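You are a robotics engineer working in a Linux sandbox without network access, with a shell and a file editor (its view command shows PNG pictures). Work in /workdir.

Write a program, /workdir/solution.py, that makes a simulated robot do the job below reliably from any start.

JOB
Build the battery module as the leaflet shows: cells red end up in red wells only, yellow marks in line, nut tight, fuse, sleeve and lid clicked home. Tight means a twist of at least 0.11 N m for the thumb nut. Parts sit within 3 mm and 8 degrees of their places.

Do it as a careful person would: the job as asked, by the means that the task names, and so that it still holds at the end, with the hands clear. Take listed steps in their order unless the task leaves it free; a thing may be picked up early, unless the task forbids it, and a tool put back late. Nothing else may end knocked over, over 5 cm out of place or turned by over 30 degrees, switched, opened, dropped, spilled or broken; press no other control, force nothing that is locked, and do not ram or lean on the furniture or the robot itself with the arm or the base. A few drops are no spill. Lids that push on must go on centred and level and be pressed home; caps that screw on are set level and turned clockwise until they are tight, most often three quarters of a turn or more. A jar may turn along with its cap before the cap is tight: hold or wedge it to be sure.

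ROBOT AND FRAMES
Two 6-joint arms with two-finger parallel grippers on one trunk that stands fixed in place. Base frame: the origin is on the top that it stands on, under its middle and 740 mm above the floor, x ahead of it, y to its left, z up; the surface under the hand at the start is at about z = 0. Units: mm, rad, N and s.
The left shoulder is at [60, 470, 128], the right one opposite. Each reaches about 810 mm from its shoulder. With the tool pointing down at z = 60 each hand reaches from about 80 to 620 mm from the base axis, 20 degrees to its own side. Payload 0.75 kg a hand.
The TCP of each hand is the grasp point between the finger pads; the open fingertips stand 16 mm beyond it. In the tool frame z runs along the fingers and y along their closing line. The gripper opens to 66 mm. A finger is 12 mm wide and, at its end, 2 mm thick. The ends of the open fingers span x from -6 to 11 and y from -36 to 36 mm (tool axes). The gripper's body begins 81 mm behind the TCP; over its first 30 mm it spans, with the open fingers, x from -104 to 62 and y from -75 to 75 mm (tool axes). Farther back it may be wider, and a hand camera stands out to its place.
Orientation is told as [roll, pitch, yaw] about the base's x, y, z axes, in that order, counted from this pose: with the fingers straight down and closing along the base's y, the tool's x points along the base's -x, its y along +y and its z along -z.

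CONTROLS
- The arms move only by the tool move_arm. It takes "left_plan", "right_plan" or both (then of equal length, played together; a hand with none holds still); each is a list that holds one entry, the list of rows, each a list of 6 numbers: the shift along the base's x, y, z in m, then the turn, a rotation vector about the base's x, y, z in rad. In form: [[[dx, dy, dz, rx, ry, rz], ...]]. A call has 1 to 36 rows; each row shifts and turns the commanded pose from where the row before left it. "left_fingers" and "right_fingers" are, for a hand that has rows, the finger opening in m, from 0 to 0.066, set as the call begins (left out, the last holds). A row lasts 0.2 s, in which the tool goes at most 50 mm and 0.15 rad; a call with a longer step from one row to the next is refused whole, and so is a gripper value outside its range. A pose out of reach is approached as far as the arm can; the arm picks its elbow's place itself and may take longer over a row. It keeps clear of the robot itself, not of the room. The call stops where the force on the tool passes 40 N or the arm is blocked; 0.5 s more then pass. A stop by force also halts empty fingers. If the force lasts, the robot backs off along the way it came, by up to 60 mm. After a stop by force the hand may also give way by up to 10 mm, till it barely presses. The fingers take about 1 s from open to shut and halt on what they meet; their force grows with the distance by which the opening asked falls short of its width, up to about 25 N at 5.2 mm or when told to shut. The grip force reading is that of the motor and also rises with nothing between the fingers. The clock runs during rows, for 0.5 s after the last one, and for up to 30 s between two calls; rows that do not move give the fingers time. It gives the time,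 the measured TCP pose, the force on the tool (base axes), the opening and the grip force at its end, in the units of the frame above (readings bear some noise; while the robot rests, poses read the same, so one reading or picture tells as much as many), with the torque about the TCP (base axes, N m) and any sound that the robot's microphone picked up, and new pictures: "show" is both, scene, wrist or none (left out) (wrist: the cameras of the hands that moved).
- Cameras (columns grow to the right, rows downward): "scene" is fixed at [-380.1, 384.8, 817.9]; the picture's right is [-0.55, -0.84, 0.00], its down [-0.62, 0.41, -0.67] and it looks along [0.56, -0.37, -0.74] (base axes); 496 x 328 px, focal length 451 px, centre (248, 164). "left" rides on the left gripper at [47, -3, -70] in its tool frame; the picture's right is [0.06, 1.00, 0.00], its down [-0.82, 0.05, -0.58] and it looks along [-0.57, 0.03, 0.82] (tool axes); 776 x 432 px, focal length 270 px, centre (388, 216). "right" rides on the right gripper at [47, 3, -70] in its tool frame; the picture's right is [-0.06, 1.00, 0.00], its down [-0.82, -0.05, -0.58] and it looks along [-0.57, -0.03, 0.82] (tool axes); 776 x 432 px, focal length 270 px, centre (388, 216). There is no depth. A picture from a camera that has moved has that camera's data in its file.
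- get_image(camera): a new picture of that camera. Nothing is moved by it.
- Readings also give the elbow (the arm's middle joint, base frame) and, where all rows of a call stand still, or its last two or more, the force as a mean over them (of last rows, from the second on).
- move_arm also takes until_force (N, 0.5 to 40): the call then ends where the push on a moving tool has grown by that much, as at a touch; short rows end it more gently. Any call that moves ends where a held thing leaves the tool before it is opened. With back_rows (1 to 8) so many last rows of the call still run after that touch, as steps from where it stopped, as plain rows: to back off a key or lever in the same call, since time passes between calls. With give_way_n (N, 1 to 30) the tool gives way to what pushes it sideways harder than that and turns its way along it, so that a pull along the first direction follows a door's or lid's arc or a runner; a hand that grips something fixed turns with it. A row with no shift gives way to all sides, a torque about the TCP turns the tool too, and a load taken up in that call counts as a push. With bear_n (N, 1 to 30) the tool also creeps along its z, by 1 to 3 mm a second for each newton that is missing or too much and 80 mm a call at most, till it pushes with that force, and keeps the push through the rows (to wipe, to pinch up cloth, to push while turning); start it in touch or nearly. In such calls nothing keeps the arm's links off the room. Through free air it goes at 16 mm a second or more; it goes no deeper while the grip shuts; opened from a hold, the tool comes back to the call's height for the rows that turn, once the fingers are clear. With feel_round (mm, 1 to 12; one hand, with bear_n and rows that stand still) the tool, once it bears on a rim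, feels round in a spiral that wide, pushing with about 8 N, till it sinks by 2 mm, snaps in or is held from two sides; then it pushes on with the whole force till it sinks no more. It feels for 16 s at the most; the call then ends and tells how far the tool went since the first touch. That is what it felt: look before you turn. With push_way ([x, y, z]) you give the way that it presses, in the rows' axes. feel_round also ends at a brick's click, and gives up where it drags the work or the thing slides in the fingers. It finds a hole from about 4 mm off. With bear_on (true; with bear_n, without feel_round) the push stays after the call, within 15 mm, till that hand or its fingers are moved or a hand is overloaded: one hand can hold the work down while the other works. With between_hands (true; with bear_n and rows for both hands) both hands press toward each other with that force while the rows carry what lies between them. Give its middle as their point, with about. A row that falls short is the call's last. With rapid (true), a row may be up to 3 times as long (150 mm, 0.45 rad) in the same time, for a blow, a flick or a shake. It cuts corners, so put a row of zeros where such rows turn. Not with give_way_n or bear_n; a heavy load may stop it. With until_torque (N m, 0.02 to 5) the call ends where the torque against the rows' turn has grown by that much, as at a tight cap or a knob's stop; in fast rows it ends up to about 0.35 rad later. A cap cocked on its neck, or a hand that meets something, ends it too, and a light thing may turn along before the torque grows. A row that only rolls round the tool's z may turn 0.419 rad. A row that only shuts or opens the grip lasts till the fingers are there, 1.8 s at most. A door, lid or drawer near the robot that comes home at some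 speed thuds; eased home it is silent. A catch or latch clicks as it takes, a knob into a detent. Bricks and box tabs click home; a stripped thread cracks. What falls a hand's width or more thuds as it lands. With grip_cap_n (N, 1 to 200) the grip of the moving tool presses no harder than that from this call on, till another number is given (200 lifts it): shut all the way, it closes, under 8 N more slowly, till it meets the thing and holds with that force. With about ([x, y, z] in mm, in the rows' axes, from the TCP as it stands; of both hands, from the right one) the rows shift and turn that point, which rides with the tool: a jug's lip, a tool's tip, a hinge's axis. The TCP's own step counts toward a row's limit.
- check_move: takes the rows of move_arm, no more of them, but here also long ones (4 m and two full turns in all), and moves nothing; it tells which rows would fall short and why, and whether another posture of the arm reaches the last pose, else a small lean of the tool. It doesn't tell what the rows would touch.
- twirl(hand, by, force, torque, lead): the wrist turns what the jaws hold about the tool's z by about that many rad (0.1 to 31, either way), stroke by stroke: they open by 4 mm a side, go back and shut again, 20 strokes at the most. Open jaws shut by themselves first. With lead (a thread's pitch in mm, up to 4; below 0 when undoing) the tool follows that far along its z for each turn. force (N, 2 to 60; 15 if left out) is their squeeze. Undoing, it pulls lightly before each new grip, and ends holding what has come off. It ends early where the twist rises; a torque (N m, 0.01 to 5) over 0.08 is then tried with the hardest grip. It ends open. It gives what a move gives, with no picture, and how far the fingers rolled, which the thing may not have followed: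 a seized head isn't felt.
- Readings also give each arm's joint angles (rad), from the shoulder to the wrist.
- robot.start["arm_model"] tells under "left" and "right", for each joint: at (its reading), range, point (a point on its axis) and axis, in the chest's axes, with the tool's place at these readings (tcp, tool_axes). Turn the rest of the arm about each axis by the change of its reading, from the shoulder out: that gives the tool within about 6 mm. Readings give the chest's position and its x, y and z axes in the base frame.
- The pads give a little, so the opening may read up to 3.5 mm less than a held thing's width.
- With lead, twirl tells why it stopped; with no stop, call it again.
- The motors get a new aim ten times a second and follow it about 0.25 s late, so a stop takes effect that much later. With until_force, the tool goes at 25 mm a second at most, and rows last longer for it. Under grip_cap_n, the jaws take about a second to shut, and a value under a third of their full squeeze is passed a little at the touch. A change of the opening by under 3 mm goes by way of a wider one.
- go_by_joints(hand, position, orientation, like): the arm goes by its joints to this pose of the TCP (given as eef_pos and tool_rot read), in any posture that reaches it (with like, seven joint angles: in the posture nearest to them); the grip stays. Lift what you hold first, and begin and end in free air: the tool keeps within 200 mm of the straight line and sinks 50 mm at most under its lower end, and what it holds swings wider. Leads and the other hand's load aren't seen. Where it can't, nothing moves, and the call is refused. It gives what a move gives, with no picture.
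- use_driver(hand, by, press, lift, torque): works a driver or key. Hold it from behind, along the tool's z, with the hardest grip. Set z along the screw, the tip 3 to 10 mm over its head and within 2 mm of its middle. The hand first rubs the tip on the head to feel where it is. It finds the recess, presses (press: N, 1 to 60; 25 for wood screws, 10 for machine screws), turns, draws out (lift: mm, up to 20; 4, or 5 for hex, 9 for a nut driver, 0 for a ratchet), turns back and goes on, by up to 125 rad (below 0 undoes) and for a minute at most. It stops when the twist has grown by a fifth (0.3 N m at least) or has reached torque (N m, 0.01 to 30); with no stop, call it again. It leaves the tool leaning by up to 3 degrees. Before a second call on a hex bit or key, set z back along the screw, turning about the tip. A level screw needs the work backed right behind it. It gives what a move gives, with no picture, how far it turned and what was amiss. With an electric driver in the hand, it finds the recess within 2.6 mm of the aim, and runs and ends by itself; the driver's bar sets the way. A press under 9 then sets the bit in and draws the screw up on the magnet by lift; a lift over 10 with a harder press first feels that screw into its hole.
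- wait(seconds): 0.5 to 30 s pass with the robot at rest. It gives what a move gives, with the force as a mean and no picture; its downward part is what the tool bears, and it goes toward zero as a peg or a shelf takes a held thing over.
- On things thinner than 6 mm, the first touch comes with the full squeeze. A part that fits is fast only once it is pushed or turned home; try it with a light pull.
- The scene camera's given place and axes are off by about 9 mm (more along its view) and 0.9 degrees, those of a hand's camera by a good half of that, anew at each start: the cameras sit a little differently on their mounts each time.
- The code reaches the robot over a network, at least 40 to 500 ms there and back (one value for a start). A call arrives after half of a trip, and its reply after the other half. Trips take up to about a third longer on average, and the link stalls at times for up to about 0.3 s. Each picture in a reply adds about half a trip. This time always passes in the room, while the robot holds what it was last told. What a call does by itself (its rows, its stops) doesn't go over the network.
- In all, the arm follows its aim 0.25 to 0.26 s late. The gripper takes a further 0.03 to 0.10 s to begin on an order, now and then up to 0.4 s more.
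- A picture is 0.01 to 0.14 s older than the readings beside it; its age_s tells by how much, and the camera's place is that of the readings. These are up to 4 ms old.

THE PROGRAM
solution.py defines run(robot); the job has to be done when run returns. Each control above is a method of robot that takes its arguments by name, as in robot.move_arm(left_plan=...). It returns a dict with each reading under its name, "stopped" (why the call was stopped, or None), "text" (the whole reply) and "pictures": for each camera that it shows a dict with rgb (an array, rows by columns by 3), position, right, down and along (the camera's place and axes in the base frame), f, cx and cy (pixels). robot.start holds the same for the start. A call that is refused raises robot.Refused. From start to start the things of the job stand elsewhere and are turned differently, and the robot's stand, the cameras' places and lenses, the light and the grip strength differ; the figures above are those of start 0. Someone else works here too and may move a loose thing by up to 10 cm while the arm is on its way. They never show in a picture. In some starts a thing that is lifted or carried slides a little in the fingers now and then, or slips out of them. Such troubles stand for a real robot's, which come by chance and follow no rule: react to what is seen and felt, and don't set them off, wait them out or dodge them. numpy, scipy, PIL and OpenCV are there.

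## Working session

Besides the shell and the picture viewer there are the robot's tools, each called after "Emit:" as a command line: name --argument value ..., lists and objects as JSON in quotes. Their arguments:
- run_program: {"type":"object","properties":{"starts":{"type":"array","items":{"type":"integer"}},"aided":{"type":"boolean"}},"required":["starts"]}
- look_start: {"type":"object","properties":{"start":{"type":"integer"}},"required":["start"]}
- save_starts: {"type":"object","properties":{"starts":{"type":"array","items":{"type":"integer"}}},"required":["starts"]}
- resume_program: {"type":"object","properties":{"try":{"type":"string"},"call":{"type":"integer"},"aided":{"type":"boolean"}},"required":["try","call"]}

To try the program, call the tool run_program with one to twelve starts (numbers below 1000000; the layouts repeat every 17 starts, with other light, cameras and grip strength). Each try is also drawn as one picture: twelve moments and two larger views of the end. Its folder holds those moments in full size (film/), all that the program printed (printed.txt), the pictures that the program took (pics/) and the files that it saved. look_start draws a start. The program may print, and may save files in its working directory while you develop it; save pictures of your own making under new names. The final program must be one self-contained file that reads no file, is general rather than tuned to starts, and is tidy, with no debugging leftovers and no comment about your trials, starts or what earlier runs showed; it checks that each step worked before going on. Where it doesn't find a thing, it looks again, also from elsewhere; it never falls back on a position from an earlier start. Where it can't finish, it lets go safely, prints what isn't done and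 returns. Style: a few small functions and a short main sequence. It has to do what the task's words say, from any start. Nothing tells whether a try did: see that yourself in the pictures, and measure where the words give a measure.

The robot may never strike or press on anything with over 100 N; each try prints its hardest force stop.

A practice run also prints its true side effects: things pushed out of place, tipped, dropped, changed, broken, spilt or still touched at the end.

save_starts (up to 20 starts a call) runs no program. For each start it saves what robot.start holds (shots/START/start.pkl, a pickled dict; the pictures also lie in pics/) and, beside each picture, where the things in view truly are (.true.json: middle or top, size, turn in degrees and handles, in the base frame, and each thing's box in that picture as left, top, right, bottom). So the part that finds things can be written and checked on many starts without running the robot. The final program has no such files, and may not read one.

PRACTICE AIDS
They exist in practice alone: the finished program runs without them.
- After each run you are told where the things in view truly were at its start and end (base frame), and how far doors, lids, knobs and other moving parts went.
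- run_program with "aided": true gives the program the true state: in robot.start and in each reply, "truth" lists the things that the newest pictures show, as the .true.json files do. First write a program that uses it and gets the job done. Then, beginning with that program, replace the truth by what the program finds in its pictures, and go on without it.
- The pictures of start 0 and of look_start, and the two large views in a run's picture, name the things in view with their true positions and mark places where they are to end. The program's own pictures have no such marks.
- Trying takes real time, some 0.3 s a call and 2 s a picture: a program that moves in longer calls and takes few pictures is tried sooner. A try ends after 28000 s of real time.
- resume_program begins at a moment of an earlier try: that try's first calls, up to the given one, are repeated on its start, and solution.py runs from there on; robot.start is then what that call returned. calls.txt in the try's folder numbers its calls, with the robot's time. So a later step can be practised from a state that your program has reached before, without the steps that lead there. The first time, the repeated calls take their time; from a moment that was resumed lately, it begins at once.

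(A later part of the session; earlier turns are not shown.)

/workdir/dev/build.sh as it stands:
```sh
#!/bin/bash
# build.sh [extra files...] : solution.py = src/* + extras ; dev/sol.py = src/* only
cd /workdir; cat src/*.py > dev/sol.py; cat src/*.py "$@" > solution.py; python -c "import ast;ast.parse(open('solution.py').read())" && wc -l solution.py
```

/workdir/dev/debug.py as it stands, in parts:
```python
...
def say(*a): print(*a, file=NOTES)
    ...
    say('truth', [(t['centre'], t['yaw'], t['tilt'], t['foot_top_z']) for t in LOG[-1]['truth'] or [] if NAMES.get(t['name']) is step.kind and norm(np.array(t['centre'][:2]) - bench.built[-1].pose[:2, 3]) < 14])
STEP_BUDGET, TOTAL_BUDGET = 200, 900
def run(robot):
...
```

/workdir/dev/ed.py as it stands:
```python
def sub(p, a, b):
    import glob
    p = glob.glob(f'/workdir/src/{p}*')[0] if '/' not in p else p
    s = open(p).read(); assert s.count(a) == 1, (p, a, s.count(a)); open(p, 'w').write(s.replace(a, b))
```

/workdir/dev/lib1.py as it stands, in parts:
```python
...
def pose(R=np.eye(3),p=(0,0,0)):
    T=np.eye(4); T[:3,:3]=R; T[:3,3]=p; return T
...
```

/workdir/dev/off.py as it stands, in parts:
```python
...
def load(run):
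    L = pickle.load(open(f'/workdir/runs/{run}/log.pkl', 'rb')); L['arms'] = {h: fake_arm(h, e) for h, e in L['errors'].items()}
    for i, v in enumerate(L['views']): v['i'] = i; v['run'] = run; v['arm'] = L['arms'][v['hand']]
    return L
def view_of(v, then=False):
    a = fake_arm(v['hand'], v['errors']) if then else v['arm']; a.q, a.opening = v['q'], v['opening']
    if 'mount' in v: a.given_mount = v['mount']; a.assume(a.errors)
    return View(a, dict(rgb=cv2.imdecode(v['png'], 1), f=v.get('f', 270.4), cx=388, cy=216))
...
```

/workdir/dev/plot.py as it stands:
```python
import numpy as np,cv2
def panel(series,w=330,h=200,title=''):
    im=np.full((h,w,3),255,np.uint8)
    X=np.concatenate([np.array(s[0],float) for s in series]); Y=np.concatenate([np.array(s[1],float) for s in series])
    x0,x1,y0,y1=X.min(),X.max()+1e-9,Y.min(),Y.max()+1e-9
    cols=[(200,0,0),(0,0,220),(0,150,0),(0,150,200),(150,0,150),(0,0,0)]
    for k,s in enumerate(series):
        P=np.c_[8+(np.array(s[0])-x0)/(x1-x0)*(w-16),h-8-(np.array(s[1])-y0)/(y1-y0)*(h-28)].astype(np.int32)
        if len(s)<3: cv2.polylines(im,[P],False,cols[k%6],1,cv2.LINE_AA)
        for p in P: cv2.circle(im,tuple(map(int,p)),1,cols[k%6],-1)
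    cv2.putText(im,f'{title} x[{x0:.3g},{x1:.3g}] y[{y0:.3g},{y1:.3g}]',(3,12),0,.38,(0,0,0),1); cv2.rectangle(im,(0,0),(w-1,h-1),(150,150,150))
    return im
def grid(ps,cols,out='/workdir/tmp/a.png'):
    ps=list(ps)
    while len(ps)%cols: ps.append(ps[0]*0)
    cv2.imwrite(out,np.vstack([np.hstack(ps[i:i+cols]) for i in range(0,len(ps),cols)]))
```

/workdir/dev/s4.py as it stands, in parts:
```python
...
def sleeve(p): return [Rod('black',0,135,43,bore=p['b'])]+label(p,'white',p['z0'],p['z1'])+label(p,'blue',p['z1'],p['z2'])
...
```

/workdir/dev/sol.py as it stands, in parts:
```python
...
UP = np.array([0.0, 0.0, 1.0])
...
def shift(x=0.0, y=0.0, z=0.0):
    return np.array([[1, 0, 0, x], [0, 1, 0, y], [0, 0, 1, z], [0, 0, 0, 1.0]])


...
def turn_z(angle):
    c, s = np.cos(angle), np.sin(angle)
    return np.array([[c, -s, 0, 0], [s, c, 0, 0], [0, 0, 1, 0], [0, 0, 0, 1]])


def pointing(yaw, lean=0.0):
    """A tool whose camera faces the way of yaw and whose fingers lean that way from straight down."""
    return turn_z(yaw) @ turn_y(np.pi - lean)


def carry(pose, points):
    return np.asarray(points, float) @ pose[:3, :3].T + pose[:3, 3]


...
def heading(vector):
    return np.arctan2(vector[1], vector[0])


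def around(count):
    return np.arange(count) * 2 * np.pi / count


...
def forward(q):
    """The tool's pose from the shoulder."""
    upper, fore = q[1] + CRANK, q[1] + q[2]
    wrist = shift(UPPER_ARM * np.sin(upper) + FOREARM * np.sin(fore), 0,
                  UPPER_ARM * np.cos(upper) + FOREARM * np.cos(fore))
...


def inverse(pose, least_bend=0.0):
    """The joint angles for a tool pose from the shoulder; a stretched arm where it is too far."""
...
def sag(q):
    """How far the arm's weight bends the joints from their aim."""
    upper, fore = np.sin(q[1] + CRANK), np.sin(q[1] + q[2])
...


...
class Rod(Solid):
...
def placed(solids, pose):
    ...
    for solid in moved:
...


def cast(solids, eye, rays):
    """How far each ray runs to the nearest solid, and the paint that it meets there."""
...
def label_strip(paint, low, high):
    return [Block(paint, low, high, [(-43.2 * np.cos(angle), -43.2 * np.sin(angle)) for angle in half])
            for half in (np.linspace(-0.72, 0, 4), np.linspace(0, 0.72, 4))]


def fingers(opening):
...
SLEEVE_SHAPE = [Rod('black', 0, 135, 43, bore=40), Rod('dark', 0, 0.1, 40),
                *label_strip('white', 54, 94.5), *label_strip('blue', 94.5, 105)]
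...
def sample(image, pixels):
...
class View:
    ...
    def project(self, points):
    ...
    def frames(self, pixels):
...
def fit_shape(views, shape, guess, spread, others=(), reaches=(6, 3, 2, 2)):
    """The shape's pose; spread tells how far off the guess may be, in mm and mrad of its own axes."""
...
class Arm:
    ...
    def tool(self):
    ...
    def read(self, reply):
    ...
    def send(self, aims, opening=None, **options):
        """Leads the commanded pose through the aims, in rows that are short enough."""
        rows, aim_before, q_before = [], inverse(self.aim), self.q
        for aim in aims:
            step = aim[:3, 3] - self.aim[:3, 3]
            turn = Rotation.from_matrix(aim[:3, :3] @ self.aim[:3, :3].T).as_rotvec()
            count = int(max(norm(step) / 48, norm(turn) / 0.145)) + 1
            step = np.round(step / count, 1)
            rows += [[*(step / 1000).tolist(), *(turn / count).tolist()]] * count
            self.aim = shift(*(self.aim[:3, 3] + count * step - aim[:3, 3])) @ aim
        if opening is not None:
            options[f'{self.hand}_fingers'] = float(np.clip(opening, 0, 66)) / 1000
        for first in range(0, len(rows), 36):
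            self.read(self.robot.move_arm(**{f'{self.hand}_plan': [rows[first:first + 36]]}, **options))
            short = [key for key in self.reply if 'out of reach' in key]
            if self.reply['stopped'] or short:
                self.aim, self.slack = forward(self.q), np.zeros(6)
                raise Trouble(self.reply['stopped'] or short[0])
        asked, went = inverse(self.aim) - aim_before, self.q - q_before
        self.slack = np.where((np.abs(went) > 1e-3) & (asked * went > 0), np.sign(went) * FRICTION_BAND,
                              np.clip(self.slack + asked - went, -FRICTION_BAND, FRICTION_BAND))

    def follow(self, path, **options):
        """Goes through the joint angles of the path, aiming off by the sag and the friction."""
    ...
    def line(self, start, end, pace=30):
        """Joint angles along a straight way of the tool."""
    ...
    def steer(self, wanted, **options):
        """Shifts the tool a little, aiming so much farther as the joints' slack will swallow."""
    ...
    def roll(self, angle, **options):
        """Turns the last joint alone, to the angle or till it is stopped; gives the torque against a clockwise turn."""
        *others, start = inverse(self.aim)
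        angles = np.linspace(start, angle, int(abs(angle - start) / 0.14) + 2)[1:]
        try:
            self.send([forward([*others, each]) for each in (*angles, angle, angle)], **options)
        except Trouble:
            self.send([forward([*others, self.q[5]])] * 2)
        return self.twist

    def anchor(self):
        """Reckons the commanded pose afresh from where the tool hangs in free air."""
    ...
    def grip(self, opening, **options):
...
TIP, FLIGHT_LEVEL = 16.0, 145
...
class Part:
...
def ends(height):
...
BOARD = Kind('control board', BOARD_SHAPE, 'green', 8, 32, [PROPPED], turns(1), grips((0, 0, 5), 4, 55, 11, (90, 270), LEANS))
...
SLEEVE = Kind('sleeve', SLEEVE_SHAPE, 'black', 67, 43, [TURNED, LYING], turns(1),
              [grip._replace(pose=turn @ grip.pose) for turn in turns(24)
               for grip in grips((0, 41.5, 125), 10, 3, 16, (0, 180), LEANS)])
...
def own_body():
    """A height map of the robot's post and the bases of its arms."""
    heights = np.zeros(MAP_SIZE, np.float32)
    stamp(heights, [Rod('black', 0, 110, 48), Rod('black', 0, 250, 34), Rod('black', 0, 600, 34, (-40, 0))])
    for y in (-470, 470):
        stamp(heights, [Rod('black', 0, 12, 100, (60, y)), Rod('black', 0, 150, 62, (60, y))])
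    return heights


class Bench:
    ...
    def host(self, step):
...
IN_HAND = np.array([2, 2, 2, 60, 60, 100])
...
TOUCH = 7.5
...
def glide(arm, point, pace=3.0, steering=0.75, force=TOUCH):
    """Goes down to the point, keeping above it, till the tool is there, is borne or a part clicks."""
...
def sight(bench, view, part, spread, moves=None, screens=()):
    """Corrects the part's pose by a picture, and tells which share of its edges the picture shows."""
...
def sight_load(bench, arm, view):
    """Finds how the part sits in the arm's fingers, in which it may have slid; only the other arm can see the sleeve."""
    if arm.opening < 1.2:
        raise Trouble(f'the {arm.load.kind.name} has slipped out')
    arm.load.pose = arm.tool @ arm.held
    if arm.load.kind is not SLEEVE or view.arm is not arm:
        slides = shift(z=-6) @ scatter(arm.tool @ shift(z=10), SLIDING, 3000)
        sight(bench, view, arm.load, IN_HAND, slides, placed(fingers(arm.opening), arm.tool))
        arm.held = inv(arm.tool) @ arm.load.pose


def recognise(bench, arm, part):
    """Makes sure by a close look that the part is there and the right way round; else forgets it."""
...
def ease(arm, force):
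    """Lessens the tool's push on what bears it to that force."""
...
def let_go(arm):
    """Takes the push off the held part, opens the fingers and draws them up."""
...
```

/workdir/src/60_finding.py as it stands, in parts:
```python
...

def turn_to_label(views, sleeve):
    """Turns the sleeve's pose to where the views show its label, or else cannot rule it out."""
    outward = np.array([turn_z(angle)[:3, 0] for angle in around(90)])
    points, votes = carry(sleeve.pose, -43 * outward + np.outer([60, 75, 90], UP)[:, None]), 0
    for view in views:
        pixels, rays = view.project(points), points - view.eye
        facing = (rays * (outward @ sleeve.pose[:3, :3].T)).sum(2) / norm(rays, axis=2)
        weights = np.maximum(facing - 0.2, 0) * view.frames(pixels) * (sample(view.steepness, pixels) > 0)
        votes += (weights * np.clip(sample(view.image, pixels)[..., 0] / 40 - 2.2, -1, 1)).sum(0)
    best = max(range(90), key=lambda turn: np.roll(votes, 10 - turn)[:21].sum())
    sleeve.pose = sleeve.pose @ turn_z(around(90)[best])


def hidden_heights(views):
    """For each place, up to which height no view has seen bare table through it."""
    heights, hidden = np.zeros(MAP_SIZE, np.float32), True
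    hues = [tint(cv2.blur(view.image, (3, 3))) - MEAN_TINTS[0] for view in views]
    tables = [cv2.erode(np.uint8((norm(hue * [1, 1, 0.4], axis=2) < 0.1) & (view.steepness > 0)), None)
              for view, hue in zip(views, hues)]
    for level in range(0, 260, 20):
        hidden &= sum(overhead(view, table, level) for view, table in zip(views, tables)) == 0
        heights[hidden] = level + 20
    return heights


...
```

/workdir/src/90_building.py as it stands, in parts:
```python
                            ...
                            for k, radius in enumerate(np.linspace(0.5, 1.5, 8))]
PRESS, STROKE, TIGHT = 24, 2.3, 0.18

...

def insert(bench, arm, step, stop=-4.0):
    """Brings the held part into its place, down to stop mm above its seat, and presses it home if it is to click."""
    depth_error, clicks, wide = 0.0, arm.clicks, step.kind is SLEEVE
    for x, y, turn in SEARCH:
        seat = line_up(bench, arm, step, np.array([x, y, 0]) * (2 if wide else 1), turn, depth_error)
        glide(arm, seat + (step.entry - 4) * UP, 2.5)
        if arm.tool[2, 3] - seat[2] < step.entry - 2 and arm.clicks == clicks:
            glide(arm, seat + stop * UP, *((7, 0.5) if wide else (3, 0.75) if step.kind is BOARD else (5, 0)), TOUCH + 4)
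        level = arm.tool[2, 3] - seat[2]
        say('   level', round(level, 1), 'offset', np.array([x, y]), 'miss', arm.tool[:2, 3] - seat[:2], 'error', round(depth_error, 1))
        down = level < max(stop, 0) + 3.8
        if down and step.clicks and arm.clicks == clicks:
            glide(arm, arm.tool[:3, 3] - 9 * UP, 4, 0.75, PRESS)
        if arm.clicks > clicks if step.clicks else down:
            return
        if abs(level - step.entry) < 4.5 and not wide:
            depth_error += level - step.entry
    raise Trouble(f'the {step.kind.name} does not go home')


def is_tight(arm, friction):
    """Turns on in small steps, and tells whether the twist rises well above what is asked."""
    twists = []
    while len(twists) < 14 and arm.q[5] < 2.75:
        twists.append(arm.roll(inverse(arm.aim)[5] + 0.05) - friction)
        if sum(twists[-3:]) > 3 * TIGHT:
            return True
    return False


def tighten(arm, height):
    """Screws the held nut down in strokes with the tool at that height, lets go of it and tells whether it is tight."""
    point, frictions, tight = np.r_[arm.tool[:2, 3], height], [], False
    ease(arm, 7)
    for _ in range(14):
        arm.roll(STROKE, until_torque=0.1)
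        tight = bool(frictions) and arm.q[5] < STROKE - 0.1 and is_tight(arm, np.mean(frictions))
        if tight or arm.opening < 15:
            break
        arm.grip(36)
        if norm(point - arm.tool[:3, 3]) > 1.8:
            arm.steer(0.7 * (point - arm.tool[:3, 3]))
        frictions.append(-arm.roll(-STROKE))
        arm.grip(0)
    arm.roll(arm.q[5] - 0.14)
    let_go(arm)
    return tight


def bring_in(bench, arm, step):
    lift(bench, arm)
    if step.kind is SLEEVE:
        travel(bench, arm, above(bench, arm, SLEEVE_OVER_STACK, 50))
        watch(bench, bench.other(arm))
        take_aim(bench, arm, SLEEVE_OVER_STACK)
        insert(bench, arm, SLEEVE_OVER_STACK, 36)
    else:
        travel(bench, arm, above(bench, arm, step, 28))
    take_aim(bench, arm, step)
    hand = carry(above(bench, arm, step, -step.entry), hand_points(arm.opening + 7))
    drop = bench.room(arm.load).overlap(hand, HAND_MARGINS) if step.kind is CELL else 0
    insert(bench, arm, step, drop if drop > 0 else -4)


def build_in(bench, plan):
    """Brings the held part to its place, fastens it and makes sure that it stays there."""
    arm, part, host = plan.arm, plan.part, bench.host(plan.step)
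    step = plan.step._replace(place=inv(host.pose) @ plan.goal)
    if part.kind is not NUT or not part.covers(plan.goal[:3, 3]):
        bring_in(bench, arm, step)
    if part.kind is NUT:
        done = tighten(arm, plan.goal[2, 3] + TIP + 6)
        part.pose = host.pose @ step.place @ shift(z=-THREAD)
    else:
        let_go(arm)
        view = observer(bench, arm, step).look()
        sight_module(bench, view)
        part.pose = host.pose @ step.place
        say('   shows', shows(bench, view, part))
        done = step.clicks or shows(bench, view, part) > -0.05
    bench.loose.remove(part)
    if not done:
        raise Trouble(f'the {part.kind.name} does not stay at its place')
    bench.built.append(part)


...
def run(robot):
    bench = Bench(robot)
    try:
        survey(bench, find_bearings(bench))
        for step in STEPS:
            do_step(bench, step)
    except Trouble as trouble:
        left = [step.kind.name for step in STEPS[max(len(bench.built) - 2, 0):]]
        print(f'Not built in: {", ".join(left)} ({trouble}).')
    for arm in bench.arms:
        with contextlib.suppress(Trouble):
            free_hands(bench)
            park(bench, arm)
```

```bash
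cd /workdir/dev && python - <<'EOF'
from ed import sub
sub('40', """                self.aim, self.slack = forward(self.q), np.zeros(6)
""", """                self.aim, self.slack = forward(self.q - sag(self.q)), np.zeros(6)
""")
sub('40', """        try:
            self.send([forward([*others, each]) for each in (*angles, angle, angle)], **options)
        except Trouble:
            self.send([forward([*others, self.q[5]])] * 2)
        return self.twist
""", """        with contextlib.suppress(Trouble):
            self.send([forward([*others, each]) for each in (*angles, angle, angle)], **options)
        return self.twist

    def wiggle(self, angle):
        \"\"\"Turns the load to and fro about its own upright.\"\"\"
        frame = shift(*(self.aim - forward(self.q))[:3, 3]) @ forward(self.q) @ self.held
        self.send([frame @ turn_z(angle * np.sin(phase)) @ inv(frame) @ self.aim for phase in around(24)[::-1]])
""")
sub('55', "[Rod('black', 0, 12, 100, (60, y)), Rod('black', 0, 150, 62, (60, y))]", "[Rod('black', 0, height, radius, (60, y)) for height, radius in ((12, 100), (120, 89), (150, 62))]")
sub('90', """def insert(bench, arm, step, stop=-4.0):""", """def lower(arm, step, seat, stop):
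    \"\"\"Lowers the held part through the mouth of its place, and tells how far above its seat it ends.\"\"\"
    clicks = arm.clicks
    glide(arm, seat + (step.entry - 4) * UP, 2.5)
    if arm.tool[2, 3] - seat[2] < step.entry - 2 and arm.clicks == clicks:
        if step.kind is BOARD:
            glide(arm, seat + 3 * UP)
            if arm.tool[2, 3] - seat[2] > 5:
                arm.wiggle(0.09)
        glide(arm, seat + stop * UP, *((7, 0.5) if step.kind is SLEEVE else (5, 0)), TOUCH + 4)
    return arm.tool[2, 3] - seat[2]


def insert(bench, arm, step, stop=-4.0):""")
sub('90', """        glide(arm, seat + (step.entry - 4) * UP, 2.5)
        if arm.tool[2, 3] - seat[2] < step.entry - 2 and arm.clicks == clicks:
            glide(arm, seat + stop * UP, *((7, 0.5) if wide else (3, 0.75) if step.kind is BOARD else (5, 0)), TOUCH + 4)
        level = arm.tool[2, 3] - seat[2]
        say('   level', round(level, 1), 'offset', np.array([x, y]), 'miss', arm.tool[:2, 3] - seat[:2], 'error', round(depth_error, 1))
""", """        level = lower(arm, step, seat, stop)
""")
sub('90', """        say('   shows', shows(bench, view, part))
""", "")
s=open('../src/90_building.py').read()
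a=s.index('def is_tight'); b=s.index('def bring_in')
s=s[:a]+'''def is_tight(arm, friction):
    """Bears down on the nut, turns on in small steps and tells whether the twist rises well above what is asked."""
    glide(arm, arm.tool[:3, 3] - 3 * UP, 2, 0, TOUCH - 2)
    twists = []
    while len(twists) < 10 and arm.q[5] < 2.75:
        twists.append(arm.roll(inverse(arm.aim)[5] + 0.05) - friction)
        if sum(twists[-3:]) > 3 * TIGHT:
            return True
    return False


def wind_back(arm, point):
    """Takes a new hold on the nut with the tool at the point; gives the friction of the wrist as it turns back."""
    arm.grip(36)
    arm.steer(14 * UP, pace=7)
    friction = -arm.roll(-STROKE)
    if arm.tool[2, 2] > -np.cos(0.025):
        arm.anchor()
        arm.follow(arm.line(arm.tool, shift(*point + 14 * UP) @ pointing(heading(-arm.tool[:, 0])), 5))
    glide(arm, point, 5)
    arm.grip(0)
    return friction


def tighten(arm, point):
    """Screws the held nut down in strokes, lets go of it and tells whether it is tight."""
    frictions, tight = [], False
    ease(arm, 7)
    for _ in range(14):
        arm.roll(STROKE, until_torque=0.1)
        if arm.opening < 15:
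            break
        tight = bool(frictions) and arm.q[5] < STROKE - 0.1 and is_tight(arm, np.mean(frictions))
        if tight:
            arm.roll(arm.q[5] - 0.14)
            break
        frictions.append(wind_back(arm, point))
    let_go(arm)
    return tight


'''+s[b:]
s=s.replace("tighten(arm, plan.goal[2, 3] + TIP + 6)","tighten(arm, carry(host.pose @ step.place, (TIP + 7) * UP))").replace("24, 2.3, 0.18","24, 2.3, 0.17")
open('../src/90_building.py','w').write(s)
s=open('debug.py').read()
s=s.replace("STEP_BUDGET, TOTAL_BUDGET = 200, 900","""_lower, _shows = lower, shows
def lower(arm, step, seat, stop):
    level = _lower(arm, step, seat, stop); f = sys._getframe(1).f_locals
    say('   level', round(level, 1), 'offset', np.array([f['x'], f['y']]), 'miss', arm.tool[:2, 3] - seat[:2], 'error', round(f['depth_error'], 1)); return level
def shows(*a):
    value = _shows(*a); say('   shows', round(value, 2)); return value
STEP_BUDGET, TOTAL_BUDGET = 250, 1000""")
open('debug.py','w').write(s)
EOF
cat > y2.py <<'EOF'
from off import *
import glob
def label(views, sleeve):
    angles = around(90) - np.pi
    outward = -np.c_[np.cos(angles), np.sin(angles), 0 * angles]
    points, votes = carry(sleeve.pose, 43 * outward + np.outer([60, 75, 90, 114], UP)[:, None]), 0
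    for view in views:
        pixels, rays = view.project(points), points - view.eye
        facing = -(rays * (outward @ sleeve.pose[:3, :3].T)).sum(2) / norm(rays, axis=2)
        clear = cast(view.fingers, view.eye, rays.reshape(-1, 3))[0].reshape(4, -1) > 1
        light = np.log(sample(view.image, pixels)[..., 0] + 20)
        votes += (np.maximum(facing - 0.2, 0) * (view.frames(pixels) & clear).all(0) * np.clip(4 * (light - light[3] - 0.45), -1, 1))[:3].sum(0)
    best = max(range(90), key=lambda turn: np.roll(votes, 10 - turn)[:21].sum() - abs(angles[turn]))
    sleeve.pose = sleeve.pose @ turn_z(angles[best]); return np.roll(votes, 10 - best)[:21].sum()
for d in sorted(glob.glob('/workdir/runs/02[0-4]_start*')):
    if not os.path.exists(d+'/log.pkl'): continue
    L=load(d.split('/')[-1]); out=[]
    for v in L['views']:
        F=[f for f in v['fits'] if f[0]=='SLEEVE']; T=[t for t in v['truth'] or [] if 'sleeve' in t['name']]
        if F and T and F[-1][3]>.35:
            view=view_of(v,True); p=Part(SLEEVE,F[-1][2]); e=lambda:round((np.degrees(heading(p.pose[:,0]))-90-T[0]['yaw']+180)%360-180)
            a=e(); s=label([view],p); b=e(); p.pose=fit_shape([view],SLEEVE_SHAPE,p.pose,IN_HAND).pose
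            out.append(f'{a}>{b}>{e()}({s:.0f})')
    if out: print(d[-11:],*out[:12])
EOF
python y2.py
```

```text
/020_start6 -12>-12>-12(0) -12>-12>-12(0) -17>-17>-20(0) -20>-20>-20(0) -20>-20>-21(0) -20>-20>-20(0) -17>-17>-17(0) -19>-19>-19(0) -19>-19>-19(0) -19>-19>-19(0) -15>-15>-15(0) -16>-16>-16(0)
021_start12 1>1>1(0) 1>1>1(0)
/021_start5 -1>-1>-2(0) -1>-1>-1(0) -8>-8>-7(0) -9>-9>-9(5) 1>1>1(8) 2>2>2(7) 1>1>1(11) 1>1>1(10)
/021_start7 -1>-1>-1(0) -1>-1>-1(0)
/024_start0 -3>-3>0(0) -3>-3>-3(0) -9>7>8(1) -10>2>3(8) -10>2>2(8) -10>2>2(8) -11>1>0(8) -2>2>3(8) -11>-11>-11(0) -11>-11>-11(0) -11>-11>-11(0)
024_start26 3>3>3(0) 3>3>3(0) 1>1>1(2) 1>1>1(8) 1>1>1(10) 2>2>2(11) 1>1>1(12) 1>1>1(11) 2>2>2(0) 2>2>2(0) 2>2>2(0)
024_start31 -1>-1>-1(0) 0>0>0(0) 6>6>6(0) 5>5>4(0) 13>1>0(11) 13>1>-1(18) 14>2>0(18) 14>2>0(17) 13>1>0(18) 13>1>0(23) 13>1>0(21) 14>2>0(22)
024_start33 -2>-2>-1(0) -2>-2>-2(0) 1>1>1(17) 1>1>1(19) 2>2>2(17) 1>1>1(20) 1>1>2(20) 2>2>2(20) 1>1>0(0)
```

```bash
cd /workdir/dev && python - <<'EOF'
from ed import sub
s=open('../src/60_finding.py').read()
a=s.index('def turn_to_label'); b=s.index('def hidden_heights')
s=s[:a]+'''def turn_to_label(views, sleeve):
    """Turns the sleeve's pose to where the views show its label, lighter than the wall above, or cannot rule it out."""
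    angles = around(120) - np.pi
    outward = -np.c_[np.cos(angles), np.sin(angles), 0 * angles]
    points, votes = carry(sleeve.pose, 43 * outward + np.outer([60, 75, 90, 114], UP)[:, None]), 0
    for view in views:
        pixels, rays = view.project(points), points - view.eye
        facing = -(rays * (outward @ sleeve.pose[:3, :3].T)).sum(2) / norm(rays, axis=2)
        clear = view.frames(pixels) & (cast(view.fingers, view.eye, np.vstack(rays))[0].reshape(4, -1) > 1)
        light = np.log(sample(view.image, pixels)[..., 0] + 20)
        votes += (np.maximum(facing - 0.2, 0) * clear.all(0) * np.clip(4 * (light - light[3] - 0.45), -1, 1))[:3].sum(0)
    best = max(range(120), key=lambda turn: np.roll(votes, 13 - turn)[:27].sum() - 0.5 * abs(angles[turn]))
    sleeve.pose = sleeve.pose @ turn_z(angles[best])


'''+s[b:]
open('../src/60_finding.py','w').write(s)
sub('25','(np.linspace(-0.72, 0, 4), np.linspace(0, 0.72, 4))','(np.linspace(-0.7, 0, 4), np.linspace(0, 0.7, 4))')
sub('80',"""        sight(bench, view, arm.load, IN_HAND, slides, placed(fingers(arm.opening), arm.tool))
""","""        sight(bench, view, arm.load, IN_HAND, slides, placed(fingers(arm.opening), arm.tool))
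        if arm.load.kind is SLEEVE:
            turn_to_label([view], arm.load)
            sight(bench, view, arm.load, IN_HAND, slides[:3], placed(fingers(arm.opening), arm.tool))
""")
EOF
cat > y2.py <<'EOF'
from off import *
import glob
for d in sorted(glob.glob('/workdir/runs/02[0-4]_start*')):
    if not os.path.exists(d+'/log.pkl'): continue
    L=load(d.split('/')[-1]); out=[]
    V=[v for v in L['views'] if v['tag']=='cal']
    if not V or not L.get('states'): continue
    T=[t for v in V for t in v['truth'] or [] if 'sleeve' in t['name']]
    X=[p for n,p in L['states'][0]['loose'] if n=='sleeve']
    if not T or not X: continue
    views=[view_of(v) for v in V]; p=Part(SLEEVE,X[0]); e=lambda:round((np.degrees(heading(p.pose[:,0]))-90-T[0]['yaw']+180)%360-180)
    a=e(); p.pose=p.pose@turn_z(2); turn_to_label(views,p); print(d[-11:],a,e(),end=' | ')
EOF
python y2.py
```

```text
/021_start0 2 0 | 021_start10 -1 0 | 021_start12 2 -1 | /021_start3 -3 1 | /021_start5 3 1 | /021_start7 -5 -1 | /024_start0 2 0 | 024_start18 1 -1 | 024_start19 0 -3 | 024_start20 -2 2 | 024_start21 0 0 | 024_start23 -2 -1 | 024_start25 2 0 | 024_start26 3 -3 | 024_start28 1 1 | 024_start30 0 -2 | 024_start31 3 -2 | 024_start33 -2 1 | 
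```

```bash
cd /workdir && dev/build.sh dev/debug.py
```

```text
1654 solution.py
```

Emit:
run_program --starts '[22,24,27,29,32,18,19,20,23,28,30,31]' --aided true

```text
start 22: the program ran to its end; ended at 1379 s after 724 calls; force stops 0; side effects: none; picture: runs/025_start22/film.png
truly, at the start (base frame, mm): battery cell middle [216.0, 130.0, 35.0], turned -114.0 degrees; battery cell middle [295.0, 60.0, 43.0], turned -86.0 degrees; battery cell middle [344.0, 114.0, 43.0], turned -86.0 degrees; battery cell middle [72.0, -85.0, 35.0], turned -143.0 degrees; battery cell middle [351.0, 14.0, 43.0], turned -86.0 degrees; battery cell middle [71.0, -221.0, 35.0], turned -19.0 degrees; battery cell middle [347.0, 64.0, 43.0], turned -86.0 degrees; link plate middle [161.0, -285.0, 25.0], turned 83.0 degrees; contact pillar middle [424.0, -153.0, 8.0], turned 123.0 degrees; contact pillar middle [332.0, -167.0, 8.0], turned 138.0 degrees; control board middle [443.0, -425.0, 18.0], turned -110.0 degrees; thumb nut middle [192.0, -589.0, 10.0], turned -119.0 degrees; pink fuse middle [375.0, -129.0, 12.0], turned -150.0 degrees; module sleeve middle [376.0, -316.0, 68.0], turned -97.0 degrees; module lid middle [493.0, -441.0, 8.0], turned 84.0 degrees; cell board middle [323.0, 37.0, 11.0], turned -86.0 degrees
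truly, at the end (base frame, mm): module sleeve middle [235.0, -150.0, 93.0], turned -89.0 degrees; module lid middle [235.0, -150.0, 161.0], turned 90.0 degrees; parts board middle [210.0, -445.0, 8.0], turned -90.0 degrees; module foot middle [231.0, -150.0, 31.0], turned -90.0 degrees; pencil middle [643.0, -594.0, 89.0], turned -29.0 degrees; pen middle [646.0, -625.0, 75.0], turned 29.0 degrees; ring binder middle [610.0, -750.0, 159.0], turned -88.0 degrees; marker pen middle [673.0, -593.0, 72.0], turned 17.0 degrees

start 24: the program ran to its end; ended at 1581 s after 900 calls; force stops 0; side effects: none; picture: runs/025_start24/film.png
truly, at the start (base frame, mm): battery cell middle [194.0, 124.0, 35.0], turned 136.0 degrees; battery cell middle [336.0, 191.0, 43.0], turned -106.0 degrees; battery cell middle [400.0, 224.0, 43.0], turned -106.0 degrees; battery cell middle [322.0, 143.0, 43.0], turned -106.0 degrees; battery cell middle [372.0, 128.0, 43.0], turned -106.0 degrees; battery cell middle [228.0, 14.0, 35.0], turned -132.0 degrees; battery cell middle [386.0, 176.0, 43.0], turned -106.0 degrees; link plate middle [47.0, -123.0, 25.0], turned 21.0 degrees; contact pillar middle [392.0, -238.0, 8.0], turned -38.0 degrees; control board middle [307.0, -549.0, 8.0], turned 168.0 degrees; thumb nut middle [176.0, -114.0, 10.0], turned -40.0 degrees; pink fuse middle [218.0, -465.0, 20.0], turned -174.0 degrees; module sleeve middle [305.0, -240.0, 68.0], turned 77.0 degrees; module lid middle [455.0, -425.0, 8.0], turned -150.0 degrees; cell board middle [354.0, 159.0, 11.0], turned -106.0 degrees; module foot middle [281.0, -100.0, 31.0], turned -90.0 degrees
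truly, at the end (base frame, mm): module sleeve middle [286.0, -99.0, 93.0], turned -89.0 degrees; module lid middle [286.0, -99.0, 161.0], turned 90.0 degrees; parts board middle [245.0, -429.0, 8.0], turned -82.0 degrees; cell board middle [349.0, 164.0, 11.0], turned -107.0 degrees; module foot middle [281.0, -100.0, 31.0], turned -90.0 degrees; pencil middle [693.0, -544.0, 89.0], turned -29.0 degrees; ring binder middle [660.0, -700.0, 159.0], turned -88.0 degrees

start 27: the program ran to its end; ended at 1516 s after 1000 calls; force stops 0; side effects: mod sleeve is still touched; picture: runs/025_start27/film.png
truly, at the start (base frame, mm): battery cell middle [125.0, 329.0, 35.0], turned -26.0 degrees; battery cell middle [298.0, 241.0, 43.0], turned -64.0 degrees; battery cell middle [322.0, 309.0, 43.0], turned -64.0 degrees; battery cell middle [320.0, 196.0, 43.0], turned -64.0 degrees; battery cell middle [367.0, 219.0, 43.0], turned -64.0 degrees; battery cell middle [225.0, -107.0, 35.0], turned 64.0 degrees; battery cell middle [344.0, 264.0, 43.0], turned -64.0 degrees; link plate middle [116.0, 160.0, 25.0], turned -26.0 degrees; control board middle [306.0, -202.0, 15.0], turned -165.0 degrees; thumb nut middle [328.0, -118.0, 10.0], turned 17.0 degrees; pink fuse middle [122.0, -344.0, 12.0], turned 6.0 degrees; module sleeve middle [441.0, -51.0, 68.0], turned -150.0 degrees; module lid middle [368.0, -363.0, 8.0], turned -166.0 degrees; module foot middle [281.0, 0.0, 31.0], turned -90.0 degrees; parts board middle [245.0, -242.0, 8.0], turned -91.0 degrees; cell board middle [332.0, 230.0, 11.0], turned -64.0 degrees
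truly, at the end (base frame, mm): battery cell middle [286.0, -24.0, 60.0], turned -179.0 degrees; battery cell middle [308.0, 13.0, 60.0], turned -153.0 degrees; battery cell middle [265.0, -12.0, 60.0], turned -100.0 degrees; battery cell middle [286.0, 1.0, 60.0], turned -81.0 degrees; battery cell middle [264.0, 13.0, 60.0], turned -8.0 degrees; battery cell middle [284.0, 26.0, 60.0], turned -82.0 degrees; link plate middle [280.0, -11.0, 111.0], turned -87.0 degrees; contact pillar middle [258.0, -12.0, 107.0], turned -66.0 degrees; control board middle [279.0, -11.0, 123.0], turned -89.0 degrees; module sleeve middle [288.0, -5.0, 197.0], turned -90.0 degrees; module lid middle [368.0, -363.0, 8.0], turned -166.0 degrees; module foot middle [281.0, 0.0, 31.0], turned -89.0 degrees; cell board middle [329.0, 232.0, 11.0], turned -63.0 degrees; parts board middle [245.0, -242.0, 8.0], turned -91.0 degrees; leaflet middle [640.0, 64.0, 133.0], turned -95.0 degrees
call budget spent in step 13

start 29: the program ran to its end; ended at 609 s after 434 calls; force stops 0; side effects: mod cell is still touched; mod foot is still touched; mod cell is still touched; picture: runs/025_start29/film.png
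truly, at the start (base frame, mm): battery cell middle [90.0, 172.0, 35.0], turned 30.0 degrees; battery cell middle [261.0, 236.0, 43.0], turned -86.0 degrees; battery cell middle [309.0, 289.0, 43.0], turned -86.0 degrees; battery cell middle [264.0, 186.0, 43.0], turned -86.0 degrees; battery cell middle [316.0, 189.0, 43.0], turned -86.0 degrees; battery cell middle [182.0, 37.0, 35.0], turned -109.0 degrees; battery cell middle [312.0, 239.0, 43.0], turned -86.0 degrees; link plate middle [143.0, -220.0, 25.0], turned 71.0 degrees; contact pillar middle [475.0, -173.0, 8.0], turned 43.0 degrees; contact pillar middle [301.0, -146.0, 8.0], turned 146.0 degrees; control board middle [453.0, -367.0, 18.0], turned 66.0 degrees; thumb nut middle [372.0, -494.0, 10.0], turned -107.0 degrees; pink fuse middle [161.0, -313.0, 12.0], turned -12.0 degrees; module sleeve middle [384.0, -196.0, 68.0], turned 8.0 degrees; module lid middle [402.0, -361.0, 8.0], turned -98.0 degrees; module foot middle [281.0, -50.0, 31.0], turned -90.0 degrees
truly, at the end (base frame, mm): battery cell middle [307.0, -40.0, 60.0], turned -29.0 degrees; battery cell middle [285.0, -75.0, 60.0], turned -134.0 degrees; battery cell middle [286.0, -27.0, 60.0], turned -156.0 degrees; battery cell middle [265.0, -38.0, 60.0], turned -91.0 degrees; battery cell middle [356.0, 21.0, 246.0], turned 75.0 degrees; battery cell middle [286.0, -51.0, 60.0], turned -132.0 degrees; battery cell middle [264.0, -63.0, 60.0], turned -120.0 degrees; link plate middle [143.0, -220.0, 25.0], turned 71.0 degrees; contact pillar middle [475.0, -173.0, 8.0], turned 43.0 degrees; contact pillar middle [301.0, -146.0, 8.0], turned 146.0 degrees; control board middle [453.0, -367.0, 18.0], turned 66.0 degrees; thumb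 nut middle [372.0, -494.0, 10.0], turned -107.0 degrees; pink fuse middle [161.0, -313.0, 12.0], turned -12.0 degrees; module sleeve middle [384.0, -196.0, 68.0], turned 8.0 degrees; module lid middle [402.0, -361.0, 8.0], turned -98.0 degrees; module foot middle [282.0, -51.0, 31.0], turned -91.0 degrees
Not built in: cell, link plate, pillar, pillar, control board, thumb nut, fuse, sleeve, lid (stopped in row 16 (left hand): the arm was blocked (hand on something outside); the commanded pose is now the measured one).

start 32: the program ran to its end; ended at 1218 s after 721 calls; force stops 0; side effects: mod cell board tipped; picture: runs/025_start32/film.png
truly, at the start (base frame, mm): battery cell middle [132.0, 272.0, 35.0], turned -57.0 degrees; battery cell middle [314.0, 390.0, 43.0], turned -88.0 degrees; battery cell middle [364.0, 442.0, 43.0], turned -88.0 degrees; battery cell middle [316.0, 340.0, 43.0], turned -88.0 degrees; battery cell middle [368.0, 342.0, 43.0], turned -88.0 degrees; battery cell middle [153.0, 154.0, 35.0], turned -39.0 degrees; battery cell middle [366.0, 392.0, 43.0], turned -88.0 degrees; link plate middle [277.0, -38.0, 25.0], turned -16.0 degrees; contact pillar middle [351.0, 23.0, 8.0], turned 172.0 degrees; control board middle [314.0, -254.0, 12.0], turned -163.0 degrees; thumb nut middle [189.0, -250.0, 18.0], turned -38.0 degrees; pink fuse middle [364.0, -43.0, 12.0], turned -153.0 degrees; module sleeve middle [460.0, -32.0, 68.0], turned -50.0 degrees; module lid middle [462.0, -197.0, 8.0], turned -118.0 degrees; cell board middle [341.0, 366.0, 11.0], turned -88.0 degrees; ring binder middle [660.0, -500.0, 159.0], turned -88.0 degrees
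truly, at the end (base frame, mm): battery cell middle [283.0, 75.0, 60.0], turned -80.0 degrees; battery cell middle [263.0, 87.0, 60.0], turned -141.0 degrees; link plate middle [281.0, 102.0, 110.0], turned -89.0 degrees; control board middle [280.0, 102.0, 124.0], turned -90.0 degrees; thumb nut middle [189.0, -250.0, 18.0], turned -38.0 degrees; pink fuse middle [364.0, -43.0, 12.0], turned -153.0 degrees; module sleeve middle [182.0, -17.0, 68.0], turned 4.0 degrees; module lid middle [462.0, -197.0, 8.0], turned -118.0 degrees; cell board middle [344.0, 84.0, 94.0], turned 138.0 degrees; module foot middle [280.0, 100.0, 31.0], turned -90.0 degrees; ring binder middle [660.0, -500.0, 159.0], turned -88.0 degrees; leaflet middle [534.0, 276.0, 133.0], turned -89.0 degrees; pencil middle [693.0, -344.0, 89.0], turned -29.0 degrees; parts board middle [217.0, -199.0, 8.0], turned -80.0 degrees; marker pen middle [723.0, -343.0, 72.0], turned 17.0 degrees; pen pot middle [721.0, -360.0, 49.0], turned -90.0 degrees
call budget spent in step 11

start 18: the program ran to its end; ended at 1451 s after 848 calls; force stops 0; side effects: none; picture: runs/025_start18/film.png
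truly, at the start (base frame, mm): battery cell middle [152.0, 289.0, 35.0], turned 97.0 degrees; battery cell middle [106.0, 194.0, 35.0], turned -45.0 degrees; battery cell middle [365.0, 301.0, 43.0], turned -100.0 degrees; battery cell middle [296.0, 211.0, 43.0], turned -100.0 degrees; battery cell middle [348.0, 202.0, 43.0], turned -100.0 degrees; battery cell middle [127.0, -5.0, 35.0], turned -151.0 degrees; battery cell middle [356.0, 251.0, 43.0], turned -100.0 degrees; link plate middle [238.0, -84.0, 25.0], turned -3.0 degrees; contact pillar middle [223.0, -166.0, 16.0], turned 155.0 degrees; contact pillar middle [152.0, 41.0, 8.0], turned -97.0 degrees; control board middle [375.0, -239.0, 23.0], turned -49.0 degrees; thumb nut middle [226.0, -370.0, 10.0], turned -26.0 degrees; pink fuse middle [309.0, -259.0, 6.0], turned 147.0 degrees; module sleeve middle [386.0, -95.0, 68.0], turned -88.0 degrees; module lid middle [381.0, -242.0, 8.0], turned -49.0 degrees; ring binder middle [660.0, -550.0, 159.0], turned -88.0 degrees
truly, at the end (base frame, mm): module sleeve middle [285.0, 50.0, 93.0], turned -90.0 degrees; module lid middle [285.0, 50.0, 161.0], turned 90.0 degrees; cell board middle [318.0, 238.0, 11.0], turned -101.0 degrees; parts board middle [224.0, -237.0, 8.0], turned -78.0 degrees; ring binder middle [660.0, -550.0, 159.0], turned -88.0 degrees; leaflet middle [585.0, 172.0, 133.0], turned -101.0 degrees; pencil middle [693.0, -394.0, 89.0], turned -29.0 degrees; pen middle [696.0, -425.0, 75.0], turned 29.0 degrees

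start 19: the program ran to its end; ended at 1365 s after 833 calls; force stops 0; side effects: none; picture: runs/025_start19/film.png
truly, at the start (base frame, mm): battery cell middle [174.0, 366.0, 35.0], turned -21.0 degrees; battery cell middle [298.0, 312.0, 43.0], turned -95.0 degrees; battery cell middle [354.0, 356.0, 43.0], turned -95.0 degrees; battery cell middle [127.0, 243.0, 35.0], turned 123.0 degrees; battery cell middle [345.0, 257.0, 43.0], turned -95.0 degrees; battery cell middle [189.0, 33.0, 35.0], turned 134.0 degrees; battery cell middle [349.0, 307.0, 43.0], turned -95.0 degrees; link plate middle [166.0, 154.0, 25.0], turned 106.0 degrees; contact pillar middle [140.0, -324.0, 6.0], turned -19.0 degrees; contact pillar middle [190.0, -114.0, 6.0], turned -11.0 degrees; control board middle [488.0, -248.0, 16.0], turned -145.0 degrees; thumb nut middle [92.0, -16.0, 10.0], turned -157.0 degrees; pink fuse middle [362.0, -301.0, 12.0], turned -164.0 degrees; module sleeve middle [373.0, -83.0, 68.0], turned -70.0 degrees; module lid middle [441.0, -206.0, 8.0], turned -75.0 degrees; ring binder middle [660.0, -550.0, 159.0], turned -88.0 degrees
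truly, at the end (base frame, mm): module sleeve middle [285.0, 51.0, 93.0], turned -90.0 degrees; module lid middle [285.0, 51.0, 161.0], turned -89.0 degrees; cell board middle [318.0, 286.0, 11.0], turned -95.0 degrees; parts board middle [187.0, -227.0, 8.0], turned -109.0 degrees; ring binder middle [660.0, -550.0, 159.0], turned -88.0 degrees; leaflet middle [602.0, 201.0, 133.0], turned -98.0 degrees; pencil middle [693.0, -394.0, 89.0], turned -29.0 degrees; pen middle [696.0, -425.0, 75.0], turned 29.0 degrees

start 20: the program ran to its end; ended at 1120 s after 712 calls; force stops 0; side effects: none; picture: runs/025_start20/film.png
truly, at the start (base frame, mm): battery cell middle [60.0, 288.0, 35.0], turned 179.0 degrees; battery cell middle [247.0, 250.0, 43.0], turned -77.0 degrees; battery cell middle [287.0, 311.0, 43.0], turned -77.0 degrees; battery cell middle [259.0, 201.0, 43.0], turned -77.0 degrees; battery cell middle [309.0, 213.0, 43.0], turned -77.0 degrees; battery cell middle [146.0, -65.0, 35.0], turned -111.0 degrees; battery cell middle [298.0, 262.0, 43.0], turned -77.0 degrees; link plate middle [28.0, 137.0, 25.0], turned 65.0 degrees; control board middle [204.0, -362.0, 16.0], turned 2.0 degrees; thumb nut middle [440.0, -373.0, 10.0], turned 86.0 degrees; pink fuse middle [153.0, 29.0, 12.0], turned -116.0 degrees; module sleeve middle [429.0, -135.0, 68.0], turned 166.0 degrees; module lid middle [416.0, -249.0, 8.0], turned -89.0 degrees; module foot middle [231.0, 0.0, 31.0], turned -90.0 degrees; cell board middle [278.0, 232.0, 11.0], turned -77.0 degrees; leaflet middle [542.0, 166.0, 133.0], turned -93.0 degrees
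truly, at the end (base frame, mm): module sleeve middle [235.0, 0.0, 93.0], turned -90.0 degrees; module lid middle [235.0, 0.0, 161.0], turned -91.0 degrees; parts board middle [223.0, -264.0, 8.0], turned -89.0 degrees; cell board middle [275.0, 235.0, 11.0], turned -76.0 degrees; ring binder middle [609.0, -602.0, 159.0], turned -87.0 degrees; pencil middle [643.0, -444.0, 89.0], turned -29.0 degrees; pen middle [646.0, -475.0, 75.0], turned 29.0 degrees; leaflet middle [542.0, 166.0, 133.0], turned -93.0 degrees; pen middle [669.0, -488.0, 75.0], turned 91.0 degrees; marker pen middle [673.0, -443.0, 72.0], turned 17.0 degrees; pen pot middle [670.0, -460.0, 49.0], turned -90.0 degrees; pencil middle [698.0, -476.0, 89.0], turned 150.0 degrees; pen middle [695.0, -446.0, 75.0], turned -152.0 degrees

start 23: the program ran to its end; ended at 785 s after 433 calls; force stops 0; side effects: mod cell is still touched; picture: runs/025_start23/film.png
truly, at the start (base frame, mm): battery cell middle [159.0, 250.0, 35.0], turned 174.0 degrees; battery cell middle [267.0, 267.0, 43.0], turned -109.0 degrees; battery cell middle [333.0, 297.0, 43.0], turned -109.0 degrees; battery cell middle [251.0, 220.0, 43.0], turned -109.0 degrees; battery cell middle [300.0, 203.0, 43.0], turned -109.0 degrees; battery cell middle [391.0, -28.0, 35.0], turned 128.0 degrees; battery cell middle [316.0, 250.0, 43.0], turned -109.0 degrees; link plate middle [130.0, -77.0, 25.0], turned -97.0 degrees; contact pillar middle [251.0, -114.0, 8.0], turned -150.0 degrees; contact pillar middle [482.0, -241.0, 8.0], turned -123.0 degrees; control board middle [173.0, -303.0, 8.0], turned -90.0 degrees; thumb nut middle [202.0, -443.0, 10.0], turned -24.0 degrees; pink fuse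 middle [339.0, -419.0, 12.0], turned -128.0 degrees; module sleeve middle [440.0, -110.0, 68.0], turned -99.0 degrees; module lid middle [410.0, -332.0, 8.0], turned -53.0 degrees; cell board middle [284.0, 235.0, 11.0], turned -109.0 degrees
truly, at the end (base frame, mm): battery cell middle [310.0, 16.0, 61.0], turned 101.0 degrees; battery cell middle [290.0, 3.0, 64.0], turned -113.0 degrees; battery cell middle [332.0, 298.0, 43.0], turned -109.0 degrees; battery cell middle [268.0, 13.0, 65.0], turned -105.0 degrees; battery cell middle [299.0, 203.0, 43.0], turned -109.0 degrees; battery cell middle [282.0, -17.0, 94.0], turned -147.0 degrees; battery cell middle [316.0, 250.0, 43.0], turned -109.0 degrees; link plate middle [130.0, -77.0, 25.0], turned -97.0 degrees; contact pillar middle [250.0, -115.0, 8.0], turned -149.0 degrees; control board middle [173.0, -303.0, 8.0], turned -90.0 degrees; thumb nut middle [202.0, -443.0, 10.0], turned -24.0 degrees; pink fuse middle [339.0, -419.0, 12.0], turned -128.0 degrees; module sleeve middle [441.0, -109.0, 68.0], turned -99.0 degrees; module lid middle [410.0, -332.0, 8.0], turned -53.0 degrees; module foot middle [283.0, 1.0, 35.0], turned -86.0 degrees; cell board middle [283.0, 236.0, 11.0], turned -109.0 degrees
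call budget spent in step 3

start 28: the program ran to its end; ended at 1069 s after 681 calls; force stops 0; side effects: none; picture: runs/025_start28/film.png
truly, at the start (base frame, mm): battery cell middle [108.0, 156.0, 35.0], turned -46.0 degrees; battery cell middle [171.0, 224.0, 35.0], turned -43.0 degrees; battery cell middle [334.0, 236.0, 43.0], turned -74.0 degrees; battery cell middle [312.0, 125.0, 43.0], turned -74.0 degrees; battery cell middle [361.0, 140.0, 43.0], turned -74.0 degrees; battery cell middle [247.0, -166.0, 35.0], turned -145.0 degrees; battery cell middle [348.0, 188.0, 43.0], turned -74.0 degrees; link plate middle [119.0, -216.0, 25.0], turned -22.0 degrees; control board middle [231.0, -478.0, 13.0], turned 55.0 degrees; thumb nut middle [498.0, -441.0, 10.0], turned 106.0 degrees; pink fuse middle [317.0, -177.0, 12.0], turned 53.0 degrees; module sleeve middle [403.0, -180.0, 68.0], turned 14.0 degrees; module lid middle [511.0, -322.0, 8.0], turned -87.0 degrees; module foot middle [281.0, -50.0, 31.0], turned -90.0 degrees; cell board middle [330.0, 157.0, 11.0], turned -74.0 degrees; leaflet middle [629.0, 23.0, 133.0], turned -104.0 degrees
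truly, at the end (base frame, mm): module sleeve middle [283.0, -51.0, 93.0], turned -90.0 degrees; module lid middle [283.0, -51.0, 161.0], turned -91.0 degrees; parts board middle [282.0, -370.0, 8.0], turned -92.0 degrees; cell board middle [326.0, 159.0, 11.0], turned -73.0 degrees; ring binder middle [660.0, -650.0, 159.0], turned -88.0 degrees; pencil middle [693.0, -494.0, 89.0], turned -29.0 degrees; pen middle [696.0, -525.0, 75.0], turned 29.0 degrees

start 30: the program ran to its end; ended at 1701 s after 1000 calls; force stops 0; side effects: none; picture: runs/025_start30/film.png
truly, at the start (base frame, mm): battery cell middle [163.0, 184.0, 35.0], turned -26.0 degrees; battery cell middle [255.0, 244.0, 43.0], turned -91.0 degrees; battery cell middle [308.0, 293.0, 43.0], turned -91.0 degrees; battery cell middle [255.0, 194.0, 43.0], turned -91.0 degrees; battery cell middle [307.0, 194.0, 43.0], turned -91.0 degrees; battery cell middle [181.0, 83.0, 35.0], turned 172.0 degrees; battery cell middle [307.0, 243.0, 43.0], turned -91.0 degrees; link plate middle [374.0, 47.0, 25.0], turned -163.0 degrees; contact pillar middle [210.0, -120.0, 8.0], turned 30.0 degrees; control board middle [112.0, -37.0, 8.0], turned 156.0 degrees; thumb nut middle [145.0, -151.0, 10.0], turned 55.0 degrees; pink fuse middle [244.0, -167.0, 12.0], turned -170.0 degrees; module sleeve middle [343.0, -171.0, 68.0], turned -108.0 degrees; module lid middle [445.0, -338.0, 8.0], turned -12.0 degrees; module foot middle [231.0, 0.0, 31.0], turned -90.0 degrees; cell board middle [281.0, 219.0, 11.0], turned -91.0 degrees
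truly, at the end (base frame, mm): control board middle [235.0, -1.0, 122.0], turned -90.0 degrees; thumb nut middle [235.0, -1.0, 133.0], turned 23.0 degrees; pink fuse middle [235.0, -29.0, 135.0], turned -90.0 degrees; module sleeve middle [235.0, 0.0, 93.0], turned -90.0 degrees; module lid middle [445.0, -338.0, 8.0], turned -12.0 degrees; pencil middle [643.0, -444.0, 89.0], turned -29.0 degrees; parts board middle [210.0, -295.0, 8.0], turned -90.0 degrees; pen middle [646.0, -475.0, 75.0], turned 29.0 degrees; marker pen middle [673.0, -443.0, 72.0], turned 17.0 degrees; pen pot middle [670.0, -460.0, 49.0], turned -90.0 degrees; pen middle [669.0, -488.0, 75.0], turned 91.0 degrees; pen middle [695.0, -446.0, 75.0], turned -152.0 degrees; cell board middle [276.0, 223.0, 11.0], turned -89.0 degrees; ring binder middle [610.0, -600.0, 159.0], turned -88.0 degrees; module foot middle [231.0, 0.0, 31.0], turned -90.0 degrees; leaflet middle [556.0, 60.0, 133.0], turned -85.0 degrees
call budget spent in step 14

start 31: the program ran to its end; ended at 881 s after 453 calls; force stops 0; side effects: none; picture: runs/025_start31/film.png
truly, at the start (base frame, mm): battery cell middle [135.0, 316.0, 35.0], turned -58.0 degrees; battery cell middle [128.0, 146.0, 35.0], turned -27.0 degrees; battery cell middle [400.0, 241.0, 43.0], turned -109.0 degrees; battery cell middle [318.0, 163.0, 43.0], turned -109.0 degrees; battery cell middle [367.0, 146.0, 43.0], turned -109.0 degrees; battery cell middle [194.0, -140.0, 35.0], turned 56.0 degrees; battery cell middle [384.0, 194.0, 43.0], turned -109.0 degrees; link plate middle [396.0, -75.0, 25.0], turned -83.0 degrees; contact pillar middle [185.0, -184.0, 8.0], turned -169.0 degrees; control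 board middle [585.0, -278.0, 16.0], turned 55.0 degrees; thumb nut middle [411.0, -366.0, 10.0], turned 83.0 degrees; pink fuse middle [309.0, -192.0, 12.0], turned -37.0 degrees; module sleeve middle [382.0, -238.0, 68.0], turned -85.0 degrees; module lid middle [584.0, -343.0, 8.0], turned 8.0 degrees; module foot middle [281.0, -50.0, 31.0], turned -90.0 degrees; cell board middle [351.0, 178.0, 11.0], turned -109.0 degrees
truly, at the end (base frame, mm): battery cell middle [286.0, -74.0, 60.0], turned 152.0 degrees; battery cell middle [264.0, -62.0, 60.0], turned -152.0 degrees; battery cell middle [264.0, -37.0, 60.0], turned -107.0 degrees; link plate middle [286.0, -49.0, 110.0], turned -88.0 degrees; control board middle [286.0, -49.0, 122.0], turned -88.0 degrees; thumb nut middle [411.0, -366.0, 10.0], turned 83.0 degrees; pink fuse middle [309.0, -192.0, 12.0], turned -37.0 degrees; module sleeve middle [382.0, -238.0, 68.0], turned -85.0 degrees; module lid middle [584.0, -344.0, 8.0], turned 8.0 degrees; parts board middle [260.0, -345.0, 8.0], turned -90.0 degrees; cell board middle [344.0, 184.0, 11.0], turned -108.0 degrees; ring binder middle [660.0, -650.0, 159.0], turned -88.0 degrees; pencil middle [693.0, -494.0, 89.0], turned -29.0 degrees; pen middle [696.0, -525.0, 75.0], turned 29.0 degrees
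Not built in: thumb nut, fuse, sleeve, lid (left hand out of reach, approached as far as the arm can).
```

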